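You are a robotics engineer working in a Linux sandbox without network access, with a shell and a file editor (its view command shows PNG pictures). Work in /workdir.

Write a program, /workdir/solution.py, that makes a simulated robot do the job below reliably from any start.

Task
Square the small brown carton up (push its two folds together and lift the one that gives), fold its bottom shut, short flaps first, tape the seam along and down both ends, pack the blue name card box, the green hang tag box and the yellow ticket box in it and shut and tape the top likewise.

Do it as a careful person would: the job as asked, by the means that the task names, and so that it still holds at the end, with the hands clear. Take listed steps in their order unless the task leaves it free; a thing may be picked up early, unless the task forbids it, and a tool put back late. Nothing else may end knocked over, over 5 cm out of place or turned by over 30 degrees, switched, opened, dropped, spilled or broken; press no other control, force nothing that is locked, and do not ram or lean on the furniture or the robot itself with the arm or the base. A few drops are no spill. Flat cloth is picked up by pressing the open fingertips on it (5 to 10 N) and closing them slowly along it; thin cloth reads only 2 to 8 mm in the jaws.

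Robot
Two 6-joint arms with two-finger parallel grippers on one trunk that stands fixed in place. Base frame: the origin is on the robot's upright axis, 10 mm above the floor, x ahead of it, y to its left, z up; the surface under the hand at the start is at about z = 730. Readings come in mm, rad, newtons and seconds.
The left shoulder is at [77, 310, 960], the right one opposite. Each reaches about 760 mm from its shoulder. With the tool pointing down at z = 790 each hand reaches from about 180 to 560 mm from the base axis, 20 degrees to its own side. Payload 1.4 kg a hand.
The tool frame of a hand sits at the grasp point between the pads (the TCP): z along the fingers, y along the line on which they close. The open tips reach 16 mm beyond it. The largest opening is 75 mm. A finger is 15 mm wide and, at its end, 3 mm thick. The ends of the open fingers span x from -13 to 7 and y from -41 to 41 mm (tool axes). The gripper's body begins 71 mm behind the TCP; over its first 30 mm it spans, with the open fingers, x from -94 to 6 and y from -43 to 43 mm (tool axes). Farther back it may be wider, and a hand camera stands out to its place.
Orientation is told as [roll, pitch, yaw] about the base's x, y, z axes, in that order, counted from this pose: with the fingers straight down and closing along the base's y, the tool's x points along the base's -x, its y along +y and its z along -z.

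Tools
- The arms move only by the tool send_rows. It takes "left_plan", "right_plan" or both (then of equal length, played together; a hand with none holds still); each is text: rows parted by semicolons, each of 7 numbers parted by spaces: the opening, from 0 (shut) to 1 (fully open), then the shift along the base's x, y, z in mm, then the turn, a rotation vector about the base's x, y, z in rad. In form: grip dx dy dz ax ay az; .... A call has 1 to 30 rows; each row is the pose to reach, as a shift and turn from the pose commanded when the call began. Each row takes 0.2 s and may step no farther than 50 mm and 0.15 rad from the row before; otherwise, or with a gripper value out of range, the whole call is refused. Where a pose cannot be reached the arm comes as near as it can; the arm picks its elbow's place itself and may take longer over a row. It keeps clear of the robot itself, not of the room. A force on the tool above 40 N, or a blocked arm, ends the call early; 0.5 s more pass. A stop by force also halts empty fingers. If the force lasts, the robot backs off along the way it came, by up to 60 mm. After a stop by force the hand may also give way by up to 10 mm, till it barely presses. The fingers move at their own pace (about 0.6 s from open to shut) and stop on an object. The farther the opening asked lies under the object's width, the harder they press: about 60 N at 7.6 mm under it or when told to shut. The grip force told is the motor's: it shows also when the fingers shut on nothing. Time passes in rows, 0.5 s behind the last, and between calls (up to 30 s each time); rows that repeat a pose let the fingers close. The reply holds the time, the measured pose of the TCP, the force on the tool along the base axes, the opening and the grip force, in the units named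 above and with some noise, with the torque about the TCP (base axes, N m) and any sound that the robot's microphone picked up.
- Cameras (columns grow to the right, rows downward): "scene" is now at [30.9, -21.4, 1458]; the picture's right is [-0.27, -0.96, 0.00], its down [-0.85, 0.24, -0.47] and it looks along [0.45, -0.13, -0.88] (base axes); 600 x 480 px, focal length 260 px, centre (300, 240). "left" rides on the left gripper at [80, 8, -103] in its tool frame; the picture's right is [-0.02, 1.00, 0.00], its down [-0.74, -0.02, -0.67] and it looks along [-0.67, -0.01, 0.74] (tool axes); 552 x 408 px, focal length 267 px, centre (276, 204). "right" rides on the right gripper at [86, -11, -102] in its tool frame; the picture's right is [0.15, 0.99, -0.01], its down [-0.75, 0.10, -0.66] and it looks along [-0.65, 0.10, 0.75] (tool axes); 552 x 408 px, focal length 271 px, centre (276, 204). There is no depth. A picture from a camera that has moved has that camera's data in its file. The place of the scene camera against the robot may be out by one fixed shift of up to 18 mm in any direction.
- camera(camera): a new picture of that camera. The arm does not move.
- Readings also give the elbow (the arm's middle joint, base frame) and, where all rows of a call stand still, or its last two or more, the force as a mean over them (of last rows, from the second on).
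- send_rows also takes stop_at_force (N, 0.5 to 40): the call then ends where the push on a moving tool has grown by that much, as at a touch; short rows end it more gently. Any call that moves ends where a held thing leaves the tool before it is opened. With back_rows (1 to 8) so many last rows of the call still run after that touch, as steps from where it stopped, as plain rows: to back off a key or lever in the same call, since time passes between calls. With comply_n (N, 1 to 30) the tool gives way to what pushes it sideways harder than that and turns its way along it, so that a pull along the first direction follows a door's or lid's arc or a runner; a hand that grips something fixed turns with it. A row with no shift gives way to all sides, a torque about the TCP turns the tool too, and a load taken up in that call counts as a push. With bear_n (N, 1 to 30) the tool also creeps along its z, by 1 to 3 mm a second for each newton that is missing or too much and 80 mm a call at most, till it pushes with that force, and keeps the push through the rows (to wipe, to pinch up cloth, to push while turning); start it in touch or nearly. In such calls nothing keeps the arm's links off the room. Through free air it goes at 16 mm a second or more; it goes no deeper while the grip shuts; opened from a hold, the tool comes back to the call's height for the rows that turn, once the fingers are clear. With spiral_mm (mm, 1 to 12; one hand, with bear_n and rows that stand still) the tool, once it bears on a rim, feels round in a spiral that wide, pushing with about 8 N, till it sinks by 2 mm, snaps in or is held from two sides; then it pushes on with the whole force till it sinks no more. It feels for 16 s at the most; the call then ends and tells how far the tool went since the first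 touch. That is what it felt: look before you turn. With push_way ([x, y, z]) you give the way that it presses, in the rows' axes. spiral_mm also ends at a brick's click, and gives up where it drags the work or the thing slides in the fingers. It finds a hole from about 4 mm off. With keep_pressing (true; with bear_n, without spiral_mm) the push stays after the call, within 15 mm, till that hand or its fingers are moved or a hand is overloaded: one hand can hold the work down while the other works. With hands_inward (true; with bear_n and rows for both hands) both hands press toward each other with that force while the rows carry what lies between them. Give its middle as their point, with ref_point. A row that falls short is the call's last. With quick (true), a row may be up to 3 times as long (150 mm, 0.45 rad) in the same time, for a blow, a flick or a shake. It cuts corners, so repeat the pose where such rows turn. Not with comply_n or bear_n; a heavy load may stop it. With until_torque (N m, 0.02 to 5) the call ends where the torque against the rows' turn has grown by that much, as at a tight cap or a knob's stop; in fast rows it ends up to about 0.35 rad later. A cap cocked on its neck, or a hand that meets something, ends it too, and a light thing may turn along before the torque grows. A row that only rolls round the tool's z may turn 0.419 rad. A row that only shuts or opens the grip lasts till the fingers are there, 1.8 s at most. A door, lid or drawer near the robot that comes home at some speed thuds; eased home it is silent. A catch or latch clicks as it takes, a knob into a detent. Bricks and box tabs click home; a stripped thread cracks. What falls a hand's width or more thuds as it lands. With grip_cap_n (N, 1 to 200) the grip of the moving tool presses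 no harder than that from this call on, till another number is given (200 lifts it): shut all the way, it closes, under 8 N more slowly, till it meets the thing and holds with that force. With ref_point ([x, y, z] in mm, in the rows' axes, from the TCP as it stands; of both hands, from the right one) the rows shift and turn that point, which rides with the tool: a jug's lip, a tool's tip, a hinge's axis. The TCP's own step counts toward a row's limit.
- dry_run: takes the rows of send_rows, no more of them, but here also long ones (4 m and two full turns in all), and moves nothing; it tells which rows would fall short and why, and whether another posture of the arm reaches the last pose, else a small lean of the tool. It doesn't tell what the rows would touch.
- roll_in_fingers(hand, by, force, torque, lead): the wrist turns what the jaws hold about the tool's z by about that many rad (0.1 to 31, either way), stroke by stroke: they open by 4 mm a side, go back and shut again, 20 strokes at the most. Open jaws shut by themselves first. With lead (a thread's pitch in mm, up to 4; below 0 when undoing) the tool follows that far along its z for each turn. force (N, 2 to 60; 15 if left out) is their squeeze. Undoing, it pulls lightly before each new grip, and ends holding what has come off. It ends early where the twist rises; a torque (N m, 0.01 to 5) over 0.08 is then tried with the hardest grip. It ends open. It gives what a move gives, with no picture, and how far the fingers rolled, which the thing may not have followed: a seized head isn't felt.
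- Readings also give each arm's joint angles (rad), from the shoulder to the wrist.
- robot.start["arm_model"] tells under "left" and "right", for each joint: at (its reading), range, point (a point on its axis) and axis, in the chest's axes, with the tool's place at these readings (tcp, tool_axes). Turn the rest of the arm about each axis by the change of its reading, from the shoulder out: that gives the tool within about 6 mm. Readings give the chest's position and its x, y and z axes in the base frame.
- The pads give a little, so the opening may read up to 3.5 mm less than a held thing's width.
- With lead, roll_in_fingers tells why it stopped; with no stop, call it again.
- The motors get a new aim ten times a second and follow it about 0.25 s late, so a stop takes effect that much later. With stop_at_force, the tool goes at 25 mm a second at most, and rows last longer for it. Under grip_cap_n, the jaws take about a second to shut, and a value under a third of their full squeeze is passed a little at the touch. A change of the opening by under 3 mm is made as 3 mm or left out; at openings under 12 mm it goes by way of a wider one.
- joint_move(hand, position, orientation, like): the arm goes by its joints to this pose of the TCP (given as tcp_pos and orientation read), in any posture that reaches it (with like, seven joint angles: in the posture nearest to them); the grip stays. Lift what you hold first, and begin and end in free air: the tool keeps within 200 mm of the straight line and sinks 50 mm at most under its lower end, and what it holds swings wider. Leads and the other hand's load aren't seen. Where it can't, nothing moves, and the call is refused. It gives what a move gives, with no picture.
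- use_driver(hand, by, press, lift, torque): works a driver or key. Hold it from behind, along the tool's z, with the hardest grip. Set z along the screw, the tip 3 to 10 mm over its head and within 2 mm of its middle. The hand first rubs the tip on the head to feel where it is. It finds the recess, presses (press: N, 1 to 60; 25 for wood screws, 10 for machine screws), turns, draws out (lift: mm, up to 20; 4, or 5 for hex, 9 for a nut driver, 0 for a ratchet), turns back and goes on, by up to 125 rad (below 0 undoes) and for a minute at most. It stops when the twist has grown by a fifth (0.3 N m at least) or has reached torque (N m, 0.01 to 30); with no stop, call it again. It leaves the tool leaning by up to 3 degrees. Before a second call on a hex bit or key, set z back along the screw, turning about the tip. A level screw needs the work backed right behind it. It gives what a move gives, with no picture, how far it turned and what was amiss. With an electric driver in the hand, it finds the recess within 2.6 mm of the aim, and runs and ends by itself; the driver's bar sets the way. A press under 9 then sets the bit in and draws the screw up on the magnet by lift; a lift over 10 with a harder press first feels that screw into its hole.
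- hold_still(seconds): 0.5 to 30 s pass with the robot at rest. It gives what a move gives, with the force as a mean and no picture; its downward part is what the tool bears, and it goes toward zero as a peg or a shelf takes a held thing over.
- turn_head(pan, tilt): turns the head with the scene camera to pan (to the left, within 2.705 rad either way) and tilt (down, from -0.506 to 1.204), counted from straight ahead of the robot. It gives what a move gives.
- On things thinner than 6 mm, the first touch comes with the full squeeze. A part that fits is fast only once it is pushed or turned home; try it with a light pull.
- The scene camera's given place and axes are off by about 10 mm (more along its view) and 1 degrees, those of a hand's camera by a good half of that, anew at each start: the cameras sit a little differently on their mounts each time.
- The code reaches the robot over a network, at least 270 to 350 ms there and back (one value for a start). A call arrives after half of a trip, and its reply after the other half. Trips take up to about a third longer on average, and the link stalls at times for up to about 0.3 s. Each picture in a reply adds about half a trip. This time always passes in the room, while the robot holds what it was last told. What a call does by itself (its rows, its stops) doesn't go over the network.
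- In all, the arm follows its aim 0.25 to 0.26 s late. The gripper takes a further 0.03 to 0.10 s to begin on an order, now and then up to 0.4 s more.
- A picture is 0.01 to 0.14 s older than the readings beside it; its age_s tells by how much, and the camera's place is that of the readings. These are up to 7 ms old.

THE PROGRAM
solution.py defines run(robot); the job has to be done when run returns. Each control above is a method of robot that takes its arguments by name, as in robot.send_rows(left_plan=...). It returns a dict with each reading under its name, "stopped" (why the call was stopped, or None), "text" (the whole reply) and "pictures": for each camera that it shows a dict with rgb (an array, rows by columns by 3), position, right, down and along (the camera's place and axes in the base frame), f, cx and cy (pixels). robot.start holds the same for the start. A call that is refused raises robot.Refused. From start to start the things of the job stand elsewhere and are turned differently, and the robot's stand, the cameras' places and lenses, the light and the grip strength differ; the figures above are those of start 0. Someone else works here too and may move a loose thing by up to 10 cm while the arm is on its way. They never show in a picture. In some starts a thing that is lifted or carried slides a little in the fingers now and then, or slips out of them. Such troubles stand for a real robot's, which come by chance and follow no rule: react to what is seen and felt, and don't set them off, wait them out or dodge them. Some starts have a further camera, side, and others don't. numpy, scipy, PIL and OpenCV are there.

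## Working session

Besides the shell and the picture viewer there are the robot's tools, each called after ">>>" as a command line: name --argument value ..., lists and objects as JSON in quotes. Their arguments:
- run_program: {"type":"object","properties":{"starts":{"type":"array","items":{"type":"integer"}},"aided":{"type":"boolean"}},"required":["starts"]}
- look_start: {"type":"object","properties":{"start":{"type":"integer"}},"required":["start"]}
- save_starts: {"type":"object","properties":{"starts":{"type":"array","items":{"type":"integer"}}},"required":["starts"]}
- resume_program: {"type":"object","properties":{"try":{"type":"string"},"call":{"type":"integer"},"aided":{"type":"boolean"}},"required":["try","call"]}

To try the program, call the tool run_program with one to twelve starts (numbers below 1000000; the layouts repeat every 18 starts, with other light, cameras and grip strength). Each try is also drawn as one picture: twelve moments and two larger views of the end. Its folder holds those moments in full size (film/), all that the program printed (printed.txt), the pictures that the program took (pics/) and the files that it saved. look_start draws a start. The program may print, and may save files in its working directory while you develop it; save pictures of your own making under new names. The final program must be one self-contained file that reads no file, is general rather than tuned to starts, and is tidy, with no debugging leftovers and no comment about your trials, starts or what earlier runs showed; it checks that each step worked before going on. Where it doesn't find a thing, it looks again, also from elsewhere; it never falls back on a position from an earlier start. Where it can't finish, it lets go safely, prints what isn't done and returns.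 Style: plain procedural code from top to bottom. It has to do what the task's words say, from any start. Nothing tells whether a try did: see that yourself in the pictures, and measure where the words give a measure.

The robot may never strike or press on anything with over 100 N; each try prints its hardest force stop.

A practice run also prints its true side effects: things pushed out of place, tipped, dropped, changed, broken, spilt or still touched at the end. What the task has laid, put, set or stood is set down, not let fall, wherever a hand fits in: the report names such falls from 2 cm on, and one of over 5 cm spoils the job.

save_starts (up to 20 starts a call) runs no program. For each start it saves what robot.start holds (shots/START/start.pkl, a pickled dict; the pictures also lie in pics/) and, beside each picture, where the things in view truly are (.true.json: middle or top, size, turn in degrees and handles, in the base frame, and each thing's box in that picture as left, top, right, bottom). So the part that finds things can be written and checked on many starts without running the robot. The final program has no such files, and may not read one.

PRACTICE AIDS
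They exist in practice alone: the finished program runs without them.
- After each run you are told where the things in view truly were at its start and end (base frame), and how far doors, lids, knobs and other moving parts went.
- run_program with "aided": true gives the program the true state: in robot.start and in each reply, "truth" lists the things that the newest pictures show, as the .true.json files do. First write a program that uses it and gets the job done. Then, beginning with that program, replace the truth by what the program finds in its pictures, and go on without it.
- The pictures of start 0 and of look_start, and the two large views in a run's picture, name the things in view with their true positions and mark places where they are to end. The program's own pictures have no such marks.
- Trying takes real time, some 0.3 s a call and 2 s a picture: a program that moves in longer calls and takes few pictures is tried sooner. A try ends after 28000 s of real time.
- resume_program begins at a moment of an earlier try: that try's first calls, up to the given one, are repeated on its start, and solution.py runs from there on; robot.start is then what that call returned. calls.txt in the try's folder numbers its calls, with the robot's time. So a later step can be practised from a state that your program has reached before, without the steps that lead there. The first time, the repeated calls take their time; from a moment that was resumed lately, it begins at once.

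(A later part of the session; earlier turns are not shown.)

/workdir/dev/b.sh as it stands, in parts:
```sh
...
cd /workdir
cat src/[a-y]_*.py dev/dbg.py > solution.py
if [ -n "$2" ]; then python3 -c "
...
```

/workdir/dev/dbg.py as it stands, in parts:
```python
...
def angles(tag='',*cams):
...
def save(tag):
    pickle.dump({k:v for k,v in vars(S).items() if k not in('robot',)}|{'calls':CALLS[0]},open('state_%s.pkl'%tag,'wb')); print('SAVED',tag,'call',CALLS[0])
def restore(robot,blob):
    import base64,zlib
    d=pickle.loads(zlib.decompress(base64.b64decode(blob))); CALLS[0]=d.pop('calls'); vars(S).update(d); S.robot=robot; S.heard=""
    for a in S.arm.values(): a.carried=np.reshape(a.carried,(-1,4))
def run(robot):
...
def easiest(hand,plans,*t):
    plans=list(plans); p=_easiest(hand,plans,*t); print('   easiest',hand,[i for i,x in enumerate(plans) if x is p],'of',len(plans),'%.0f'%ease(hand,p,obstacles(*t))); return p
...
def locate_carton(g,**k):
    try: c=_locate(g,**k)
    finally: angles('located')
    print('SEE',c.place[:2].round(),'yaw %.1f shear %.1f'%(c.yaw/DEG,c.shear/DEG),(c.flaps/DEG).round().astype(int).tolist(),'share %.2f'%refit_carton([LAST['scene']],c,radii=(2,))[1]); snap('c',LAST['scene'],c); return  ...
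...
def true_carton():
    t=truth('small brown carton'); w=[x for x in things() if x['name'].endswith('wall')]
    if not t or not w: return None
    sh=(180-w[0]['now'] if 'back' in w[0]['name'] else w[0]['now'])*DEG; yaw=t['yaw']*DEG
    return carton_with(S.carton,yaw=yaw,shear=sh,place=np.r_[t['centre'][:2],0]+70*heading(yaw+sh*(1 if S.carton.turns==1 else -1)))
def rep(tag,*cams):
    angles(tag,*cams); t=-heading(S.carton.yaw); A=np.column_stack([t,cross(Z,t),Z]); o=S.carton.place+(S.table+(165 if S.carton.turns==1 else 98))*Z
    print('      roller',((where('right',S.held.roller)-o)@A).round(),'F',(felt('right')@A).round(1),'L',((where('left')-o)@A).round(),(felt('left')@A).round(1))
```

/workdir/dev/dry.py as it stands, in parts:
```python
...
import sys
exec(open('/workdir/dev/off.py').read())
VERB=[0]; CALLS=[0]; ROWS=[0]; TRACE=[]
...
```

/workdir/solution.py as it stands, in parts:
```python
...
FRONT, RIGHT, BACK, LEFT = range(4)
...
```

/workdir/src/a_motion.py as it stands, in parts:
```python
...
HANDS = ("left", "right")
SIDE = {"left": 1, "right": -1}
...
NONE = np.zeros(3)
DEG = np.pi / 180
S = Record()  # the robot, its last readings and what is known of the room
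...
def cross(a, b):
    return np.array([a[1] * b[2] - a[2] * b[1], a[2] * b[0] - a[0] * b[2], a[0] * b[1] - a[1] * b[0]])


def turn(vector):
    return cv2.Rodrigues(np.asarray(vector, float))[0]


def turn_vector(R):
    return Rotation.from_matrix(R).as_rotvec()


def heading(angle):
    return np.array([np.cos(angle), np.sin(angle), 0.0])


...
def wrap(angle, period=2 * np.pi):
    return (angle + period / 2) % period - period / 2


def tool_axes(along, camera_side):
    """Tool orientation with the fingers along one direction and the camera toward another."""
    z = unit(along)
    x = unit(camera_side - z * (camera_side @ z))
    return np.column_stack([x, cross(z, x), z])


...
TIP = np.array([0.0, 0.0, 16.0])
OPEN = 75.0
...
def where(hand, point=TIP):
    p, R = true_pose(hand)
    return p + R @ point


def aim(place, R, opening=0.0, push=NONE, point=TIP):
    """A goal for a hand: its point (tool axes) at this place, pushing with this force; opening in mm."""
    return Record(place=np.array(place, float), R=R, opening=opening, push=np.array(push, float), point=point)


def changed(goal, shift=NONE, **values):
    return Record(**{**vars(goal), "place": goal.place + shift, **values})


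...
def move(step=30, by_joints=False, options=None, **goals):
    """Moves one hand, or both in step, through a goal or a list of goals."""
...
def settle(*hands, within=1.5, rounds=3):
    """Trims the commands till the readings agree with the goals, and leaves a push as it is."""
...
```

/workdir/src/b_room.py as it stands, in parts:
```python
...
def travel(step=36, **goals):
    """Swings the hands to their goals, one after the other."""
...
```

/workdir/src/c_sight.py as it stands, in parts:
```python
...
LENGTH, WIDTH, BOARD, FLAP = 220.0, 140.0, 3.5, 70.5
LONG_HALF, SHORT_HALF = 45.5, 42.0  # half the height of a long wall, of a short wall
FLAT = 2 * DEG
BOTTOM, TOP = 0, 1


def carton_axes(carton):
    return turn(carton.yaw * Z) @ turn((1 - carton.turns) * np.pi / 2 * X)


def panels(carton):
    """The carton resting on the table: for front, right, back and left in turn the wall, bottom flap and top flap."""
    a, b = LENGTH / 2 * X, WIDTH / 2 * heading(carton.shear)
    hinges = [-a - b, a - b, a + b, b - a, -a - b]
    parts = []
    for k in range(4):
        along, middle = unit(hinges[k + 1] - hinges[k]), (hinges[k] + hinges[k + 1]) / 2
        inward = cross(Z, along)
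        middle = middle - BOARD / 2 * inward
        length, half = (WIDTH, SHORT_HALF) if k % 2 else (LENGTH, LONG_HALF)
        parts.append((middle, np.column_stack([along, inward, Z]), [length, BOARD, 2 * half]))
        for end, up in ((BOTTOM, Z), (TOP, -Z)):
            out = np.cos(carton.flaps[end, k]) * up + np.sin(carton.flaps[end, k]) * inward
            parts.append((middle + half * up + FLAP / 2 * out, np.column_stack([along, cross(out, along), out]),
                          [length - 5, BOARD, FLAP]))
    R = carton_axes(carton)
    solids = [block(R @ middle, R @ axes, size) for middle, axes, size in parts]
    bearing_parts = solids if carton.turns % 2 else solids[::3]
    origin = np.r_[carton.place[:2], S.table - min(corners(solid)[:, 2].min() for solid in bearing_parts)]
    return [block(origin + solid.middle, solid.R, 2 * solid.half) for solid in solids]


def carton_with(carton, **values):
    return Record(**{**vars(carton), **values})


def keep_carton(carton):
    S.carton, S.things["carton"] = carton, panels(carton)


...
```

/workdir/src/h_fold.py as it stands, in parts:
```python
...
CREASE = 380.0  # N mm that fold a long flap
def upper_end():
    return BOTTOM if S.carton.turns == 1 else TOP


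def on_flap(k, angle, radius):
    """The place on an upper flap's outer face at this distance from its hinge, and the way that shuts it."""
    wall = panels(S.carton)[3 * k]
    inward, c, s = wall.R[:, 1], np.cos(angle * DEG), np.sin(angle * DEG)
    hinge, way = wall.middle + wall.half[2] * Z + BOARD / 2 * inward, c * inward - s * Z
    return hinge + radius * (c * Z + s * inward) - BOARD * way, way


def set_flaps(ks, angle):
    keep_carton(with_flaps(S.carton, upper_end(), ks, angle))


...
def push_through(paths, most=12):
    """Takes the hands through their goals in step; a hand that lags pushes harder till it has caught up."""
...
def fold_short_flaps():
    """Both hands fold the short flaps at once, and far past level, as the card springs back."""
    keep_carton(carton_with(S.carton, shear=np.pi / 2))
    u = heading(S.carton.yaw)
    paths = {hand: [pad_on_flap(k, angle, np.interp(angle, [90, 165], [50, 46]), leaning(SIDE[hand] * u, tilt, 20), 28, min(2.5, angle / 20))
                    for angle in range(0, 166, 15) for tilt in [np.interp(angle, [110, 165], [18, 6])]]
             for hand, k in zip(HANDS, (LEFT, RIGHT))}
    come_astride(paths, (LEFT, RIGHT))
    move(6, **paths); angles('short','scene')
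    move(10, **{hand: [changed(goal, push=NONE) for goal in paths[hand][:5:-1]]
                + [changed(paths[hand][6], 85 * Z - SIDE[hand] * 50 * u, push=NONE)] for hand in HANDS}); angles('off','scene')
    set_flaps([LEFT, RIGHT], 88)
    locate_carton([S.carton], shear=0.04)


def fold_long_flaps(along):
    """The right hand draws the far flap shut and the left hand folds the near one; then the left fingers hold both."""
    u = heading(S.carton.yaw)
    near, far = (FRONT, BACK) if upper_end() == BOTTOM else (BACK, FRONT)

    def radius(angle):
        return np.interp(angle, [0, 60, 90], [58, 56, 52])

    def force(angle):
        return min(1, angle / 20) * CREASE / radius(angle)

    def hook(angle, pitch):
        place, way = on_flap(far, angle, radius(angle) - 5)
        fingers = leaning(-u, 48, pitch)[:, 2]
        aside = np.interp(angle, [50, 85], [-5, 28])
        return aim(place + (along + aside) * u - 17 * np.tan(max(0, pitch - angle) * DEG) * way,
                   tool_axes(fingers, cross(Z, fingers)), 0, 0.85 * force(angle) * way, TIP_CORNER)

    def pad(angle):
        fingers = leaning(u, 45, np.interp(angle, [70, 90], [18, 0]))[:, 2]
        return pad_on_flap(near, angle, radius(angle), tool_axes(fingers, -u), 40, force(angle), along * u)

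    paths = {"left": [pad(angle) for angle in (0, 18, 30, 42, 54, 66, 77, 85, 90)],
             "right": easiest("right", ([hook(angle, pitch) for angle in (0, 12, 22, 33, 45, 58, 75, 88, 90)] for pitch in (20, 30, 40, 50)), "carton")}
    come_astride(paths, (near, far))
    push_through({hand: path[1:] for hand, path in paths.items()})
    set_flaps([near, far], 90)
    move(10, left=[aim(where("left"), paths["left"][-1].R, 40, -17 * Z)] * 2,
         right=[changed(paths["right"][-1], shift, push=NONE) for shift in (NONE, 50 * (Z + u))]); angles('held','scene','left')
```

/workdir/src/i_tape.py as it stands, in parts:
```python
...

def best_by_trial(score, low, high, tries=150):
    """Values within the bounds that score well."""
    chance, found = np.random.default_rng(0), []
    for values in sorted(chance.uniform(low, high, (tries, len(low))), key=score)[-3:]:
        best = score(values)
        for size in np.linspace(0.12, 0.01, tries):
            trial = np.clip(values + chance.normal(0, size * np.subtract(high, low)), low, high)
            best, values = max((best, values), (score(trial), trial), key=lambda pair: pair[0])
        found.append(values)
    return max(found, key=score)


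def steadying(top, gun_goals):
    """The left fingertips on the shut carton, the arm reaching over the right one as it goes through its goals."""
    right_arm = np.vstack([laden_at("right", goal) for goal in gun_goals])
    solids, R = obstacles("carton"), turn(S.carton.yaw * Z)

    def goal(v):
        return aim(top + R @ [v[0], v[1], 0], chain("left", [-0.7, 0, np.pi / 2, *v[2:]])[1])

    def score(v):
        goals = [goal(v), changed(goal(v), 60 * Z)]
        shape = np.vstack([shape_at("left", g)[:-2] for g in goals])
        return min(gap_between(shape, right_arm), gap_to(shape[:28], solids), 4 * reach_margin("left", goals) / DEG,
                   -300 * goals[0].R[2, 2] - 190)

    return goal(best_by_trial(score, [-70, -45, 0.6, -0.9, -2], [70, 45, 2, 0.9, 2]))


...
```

```bash
cd /workdir
cp src/h_fold.py dev/old_fold.py; cp src/g_turn.py dev/old_stand.py
python3 - <<'EOF'
def sub(f,a,b):
    s=open(f).read(); assert s.count(a)==1,(f,a,s.count(a)); open(f,'w').write(s.replace(a,b))
f='src/c_sight.py'
sub(f,"BOTTOM, TOP = 0, 1\n","BOTTOM, TOP = 0, 1\nLYING, BOTTOM_UP, ON_END, TOP_UP = turn(np.pi / 2 * X), np.eye(3), turn(np.pi / 2 * Y), turn(np.pi * Y)\n")
sub(f,"turn((1 - carton.turns) * np.pi / 2 * X)","carton.stance")
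sub(f,"solids if carton.turns % 2 else solids[::3]","solids if abs(R[2, 2]) > 0.1 else solids[::3]")
sub(f,"turns=0","stance=LYING")
sub('dev/dbg.py',"(1 if S.carton.turns==1 else -1)","np.sign(S.carton.stance[2,2])")
sub('dev/dbg.py',"165 if S.carton.turns==1 else 98","165 if upper_end()==BOTTOM else 98")
fix="\n    if hasattr(getattr(S,'carton',0),'turns'): S.carton.stance=turn((1-S.carton.turns)*np.pi/2*X); del S.carton.turns"
for f in ('dev/dbg.py','dev/off.py'): sub(f,"a.carried=np.reshape(a.carried,(-1,4))","a.carried=np.reshape(a.carried,(-1,4))"+fix)
s=open('src/i_tape.py').read()
open('src/b_room.py','a').write('\n\n'+s[s.index('def best_by_trial'):s.index('def steadying')].rstrip()+'\n')
EOF
cat > src/g_turn.py <<'EOF'

# ---------------------------------------------------------------- standing the carton up and turning it over

FLAP_GRIP = 25


def facing(direction):
    """The number of the carton's wall that faces this way."""
    return int(np.argmin([wall.R[:, 1] @ direction for wall in panels(S.carton)[::3]]))


def with_flaps(carton, end, ks, angle):
    flaps = carton.flaps.copy()
    flaps[end, ks] = angle * DEG
    return carton_with(carton, flaps=flaps)


def pinch(flap, inward, slant):
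    """A hand holding a flap by its faces, the fingers slanting along it."""
    out, inward = flap.R[:, 2], inward * flap.R[:, 0]
    return aim(flap.middle + 14 * out - 15 * inward,
               tool_axes(np.sin(slant * DEG) * inward - np.cos(slant * DEG) * out, -inward), point=NONE)


def carry_carton(hand, k, spot, stance, lift):
    """Takes the carton by a flap of wall k and stands it at the spot with that flap up."""
    carton, end = S.carton, BOTTOM if stance is BOTTOM_UP else TOP
    tipping = turn_vector(stance @ carton.stance.T)
    tips = np.linalg.norm(tipping) > 1
    swing = wrap(spot.yaw - carton.yaw - np.pi / 4, np.pi) + np.pi / 4
    stages = [with_flaps(carton_with(carton, place=carton.place + part * (spot.place - carton.place),
                                     yaw=carton.yaw + part * swing, stance=turn(part * tipping) @ carton.stance),
                         end, k, tips * np.interp(part, [0, 0.4, 1], [-24, 0, 6])) for part in np.linspace(0, 1, 9)]
    flaps = [panels(stage)[3 * k + 1 + end] for stage in stages]
    inward = np.sign(flaps[0].R[:, 0] @ [0.5, -SIDE[hand], 0])
    plans = ([changed(pinch(flap, inward, slant), 4 * Z) for flap in flaps] for slant in (35, 45, 25, 55))
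    before, *path = easiest(hand, ([changed(plan[0], -55 * plan[0].R[:, 2] - 14 * tips * Z, opening=50 + 25 * tips), *plan]
                                   for plan in plans), "carton")
    travel(**{hand: before})
    settle(hand, within=3)
    move(10, **{hand: changed(path[0], -14 * tips * Z, opening=before.opening)})
    move(options=dict(grip_cap_n=FLAP_GRIP),
         **{hand: [changed(path[0], -down * tips * Z) for down in (12, 9, 6, 3, 0, 0, 0)]})
    move(20 if tips else 12, **{hand: [changed(goal, lift * Z) for goal in path[1:]]})
    move(8, **{hand: changed(path[-1], -4 * tips * Z)})
    move(15, **{hand: [changed(path[-1], up * Z, opening=50) for up in (-4, -4, -4, 55)]})
    keep_carton(with_flaps(stages[-1], end, k, 0))
    locate_carton([S.carton, carton], shear=0.15 if carton.stance is LYING else 0.04)


def tip_on_end():
    """Both hands take the carton between their fingertips, by its long walls, and stand it on its far end."""
    carton, ahead = S.carton, heading(S.carton.yaw)
    pivot = carton.place + (S.table + FLAP + LONG_HALF) * Z

    def holding(angle, up, gap, force):
        goals = {}
        for hand in HANDS:
            inward = SIDE[hand] * cross(ahead, Z)
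            toe = np.cos((15 + angle) * DEG) * ahead - np.sin((15 + angle) * DEG) * Z
            goals[hand] = aim(pivot + up * Z - (WIDTH / 2 + BOARD + gap) * inward,
                              tool_axes(inward + 0.33 * toe, toe), 55, force * (inward + 0.1 * Z))
        return goals

    def go(step, *stages):
        move(step, **{hand: [holding(*stage)[hand] for stage in stages] for hand in HANDS}); angles('tip','scene')

    travel(**holding(0, 20, 35, 0))
    go(10, (0, 0, 14, 0))
    settle(*HANDS, within=3)
    go(4, (0, 0, 0, 0), (0, 0, 0, 6))
    go(10, (0, 15, 0, 6), (15, 35, 0, 6), (30, 45, 0, 6))
    go(10, (45, 45, 0, 6), (60, 45, 0, 6), (75, 40, 0, 6), (90, 15, 0, 6))
    go(5, (90, -6, 0, 6), (90, -6, 0, 0), (90, 0, 35, 0))
    keep_carton(carton_with(carton, stance=ON_END))
    locate_carton([S.carton, carton])
EOF
python3 - <<'EOF'
s=open('/workdir/src/h_fold.py').read()
s=s.replace("return BOTTOM if S.carton.turns == 1 else TOP","return BOTTOM if S.carton.stance[2, 2] > 0 else TOP")
s=s.replace('''    u = heading(S.carton.yaw)
    paths = {hand: [pad_on''','''    u, ks = heading(wrap(S.carton.yaw + np.pi / 2, np.pi) - np.pi / 2), [facing(Y), facing(-Y)]
    paths = {hand: [pad_on''').replace("(LEFT, RIGHT)","ks").replace("[LEFT, RIGHT]","ks")
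s=s[:s.index('def fold_long_flaps')]+'''def crease_long_flaps():
    """Both hands fold the long flaps shut at once. They spring back about halfway."""
    ks = [facing(Y), facing(-Y)]

    def pushing(k, angle):
        radius = np.interp(angle, [0, 90], [54, 50])
        place, way = on_flap(k, angle, radius)
        inward, slope = on_flap(k, 0, 0)[1], np.interp(angle, [0, 90], [25, 42]) * DEG
        return aim(place, tool_axes(np.cos(slope) * inward - np.sin(slope) * Z, -Z), 60,
                   min(1, angle / 20) * CREASE / radius * way, TIP + np.interp(angle, [20, 45], [-6, 4]) * X)

    paths = {hand: [pushing(k, angle) for angle in (0, 15, 28, 41, 54, 66, 78, 90)] for hand, k in zip(HANDS, ks)}
    travel(**{hand: changed(paths[hand][0], -30 * on_flap(k, 0, 0)[1]) for hand, k in zip(HANDS, ks)})
    settle(*HANDS, within=3)
    move(6, **{hand: paths[hand][0] for hand in HANDS})
    push_through({hand: path[1:] for hand, path in paths.items()})
    move(10, **{hand: [changed(pushing(k, angle), push=NONE) for angle in (90, 66, 41, 20)] for hand, k in zip(HANDS, ks)})
    set_flaps(ks, 51)
    locate_carton([S.carton], flaps=0.1 * (S.carton.flaps == 51 * DEG))


def hold_long_flaps():
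    """The left fingers, one on each long flap, press both shut and stay there."""
    k, u = facing(Y), heading(wrap(S.carton.yaw, np.pi))
    R, path = tool_axes(u - 1.2 * Z, -u), []
    for angle in (45, 55, 65, 75, 83, 90):
        place, way = on_flap(k, angle, 51)
        aside = (place - S.carton.place) @ cross(Z, u)
        path.append(aim(place - aside * cross(Z, u) - 35 * u, R, min(OPEN, 2 * aside),
                        -np.interp(angle, [45, 65, 90], [0.1, 11, 16]) * Z))
    travel(left=changed(path[0], 45 * Z, push=NONE))
    settle("left", within=2)
    push_through({"left": path}, most=22)
    move(left=aim(where("left"), R, path[-1].opening, -19 * Z)); angles('held','scene','left')
    set_flaps([k, facing(-Y)], 90)
'''
open('/workdir/src/h_fold.py','w').write(s)
EOF
cat > dev/e23.py <<'EOF'
def main(robot):
    VERB[0]=0; S.taping=Record(place=np.array([452,70,0.]),yaw=0.0); S.folding=Record(place=np.array([415,10,0.]),yaw=-np.pi/2)
    carry_carton('left',facing(X),S.taping,BOTTOM_UP,6); save('T')
    crease_long_flaps(); save('creased')
    hold_long_flaps(); save('held')
EOF
python3 dev/dry.py e23 runs/036_start22/state_short.pkl 3 15 26; grep -n "SEE\|SAVED" runs/036_start22/out.txt
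```

```text
SAVE T calls 8 rows 113
       (0, '0.0', array([0., 0., 0.])) (0, '0.0', array([0., 0., 0.]))
       (0, '-0.0', array([0., 0., 0.])) (0, '-0.0', array([0., 0., 0.]))
       (0, '-0.0', array([0., 0., 0.])) (0, '0.0', array([0., 0., 0.]))
       (0, '-0.0', array([0., 0., 0.])) (0, '0.0', array([0., 0., 0.]))
       (0, '-0.0', array([0., 0., 0.])) (0, '0.0', array([0., 0., 0.]))
       (0, '-0.0', array([0., 0., 0.])) (0, '0.0', array([0., 0., 0.]))
   ! 18 push_through:43 crease_long_flaps:83 {'arms': -3, 'l carton': -6, 'r carton': -8}
       (0, '-0.0', array([0., 0., 0.])) (0, '0.0', array([0., 0., 0.]))
   ! 19 crease_long_flaps:84 main:4 {'arms': -3, 'l carton': -6, 'r carton': -8}
SAVE creased calls 22 rows 275
       (0, '0.0', array([0., 0., 0.]))
       (0, '-0.0', array([0., 0., 0.]))
       (0, '-0.0', array([0., 0., 0.]))
       (0, '-0.0', array([0., 0., 0.]))
       (0, '-0.1', array([0., 0., 0.]))
       (0, '-0.1', array([0., 0., 0.]))
SAVE held calls 30 rows 316
calls 30 rows 316
4:SEE [439. -43.] yaw -101.4 shear 86.4 [[-6, 88, 4, 88], [0, 0, 0, 0]] share 0.67
5:SAVED short call 143
8:SEE [459. -89.] yaw -77.3 shear 86.5 [[-6, 88, 4, 88], [0, 0, 0, 0]] share 0.69
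9:SAVED shifted call 152
11:SAVED staged call 165
32:SAVED long call 187
34:SAVED gun call 196
36:SAVED ready call 206
```

```bash
cd /workdir && ls src dev && wc -l src/*.py
```

```text
dev:
aik.py
b.sh
dbg.py
dry.py
e1.py
e10.py
e11.py
e12.py
e13.py
e14.py
e15.py
e16.py
e17.py
e18.py
e19.py
e2.py
e20.py
e21.py
e22.py
e23.py
e3.py
e4.py
e5.py
e6.py
e7.py
e8.py
e9.py
fake.py
fit1.py
fit2.py
fit3.py
fit4.py
fit5.py
kin.py
m1.png
m2.png
mont.py
mot0.py
o.sh
off.py
old_fold.py
old_stand.py
old_turn.py
plot.py
q5.npy
s1.py
s10.py
s11.py
s2.py
s3.py
s4.py
s5.py
s6.py
s7.py
s8.py
s9.py
show.sh
t.sh
t1.py
t2.py
t3.py
t4.py
t5.py
t6.py
t7.py
tops.py
x_seam.py

src:
a_motion.py
b_room.py
c_sight.py
d_survey.py
e_boxes.py
f_square.py
g_turn.py
h_fold.py
i_tape.py
  296 src/a_motion.py
  227 src/b_room.py
  439 src/c_sight.py
   71 src/d_survey.py
   91 src/e_boxes.py
  147 src/f_square.py
   76 src/g_turn.py
  102 src/h_fold.py
  124 src/i_tape.py
 1573 total
```

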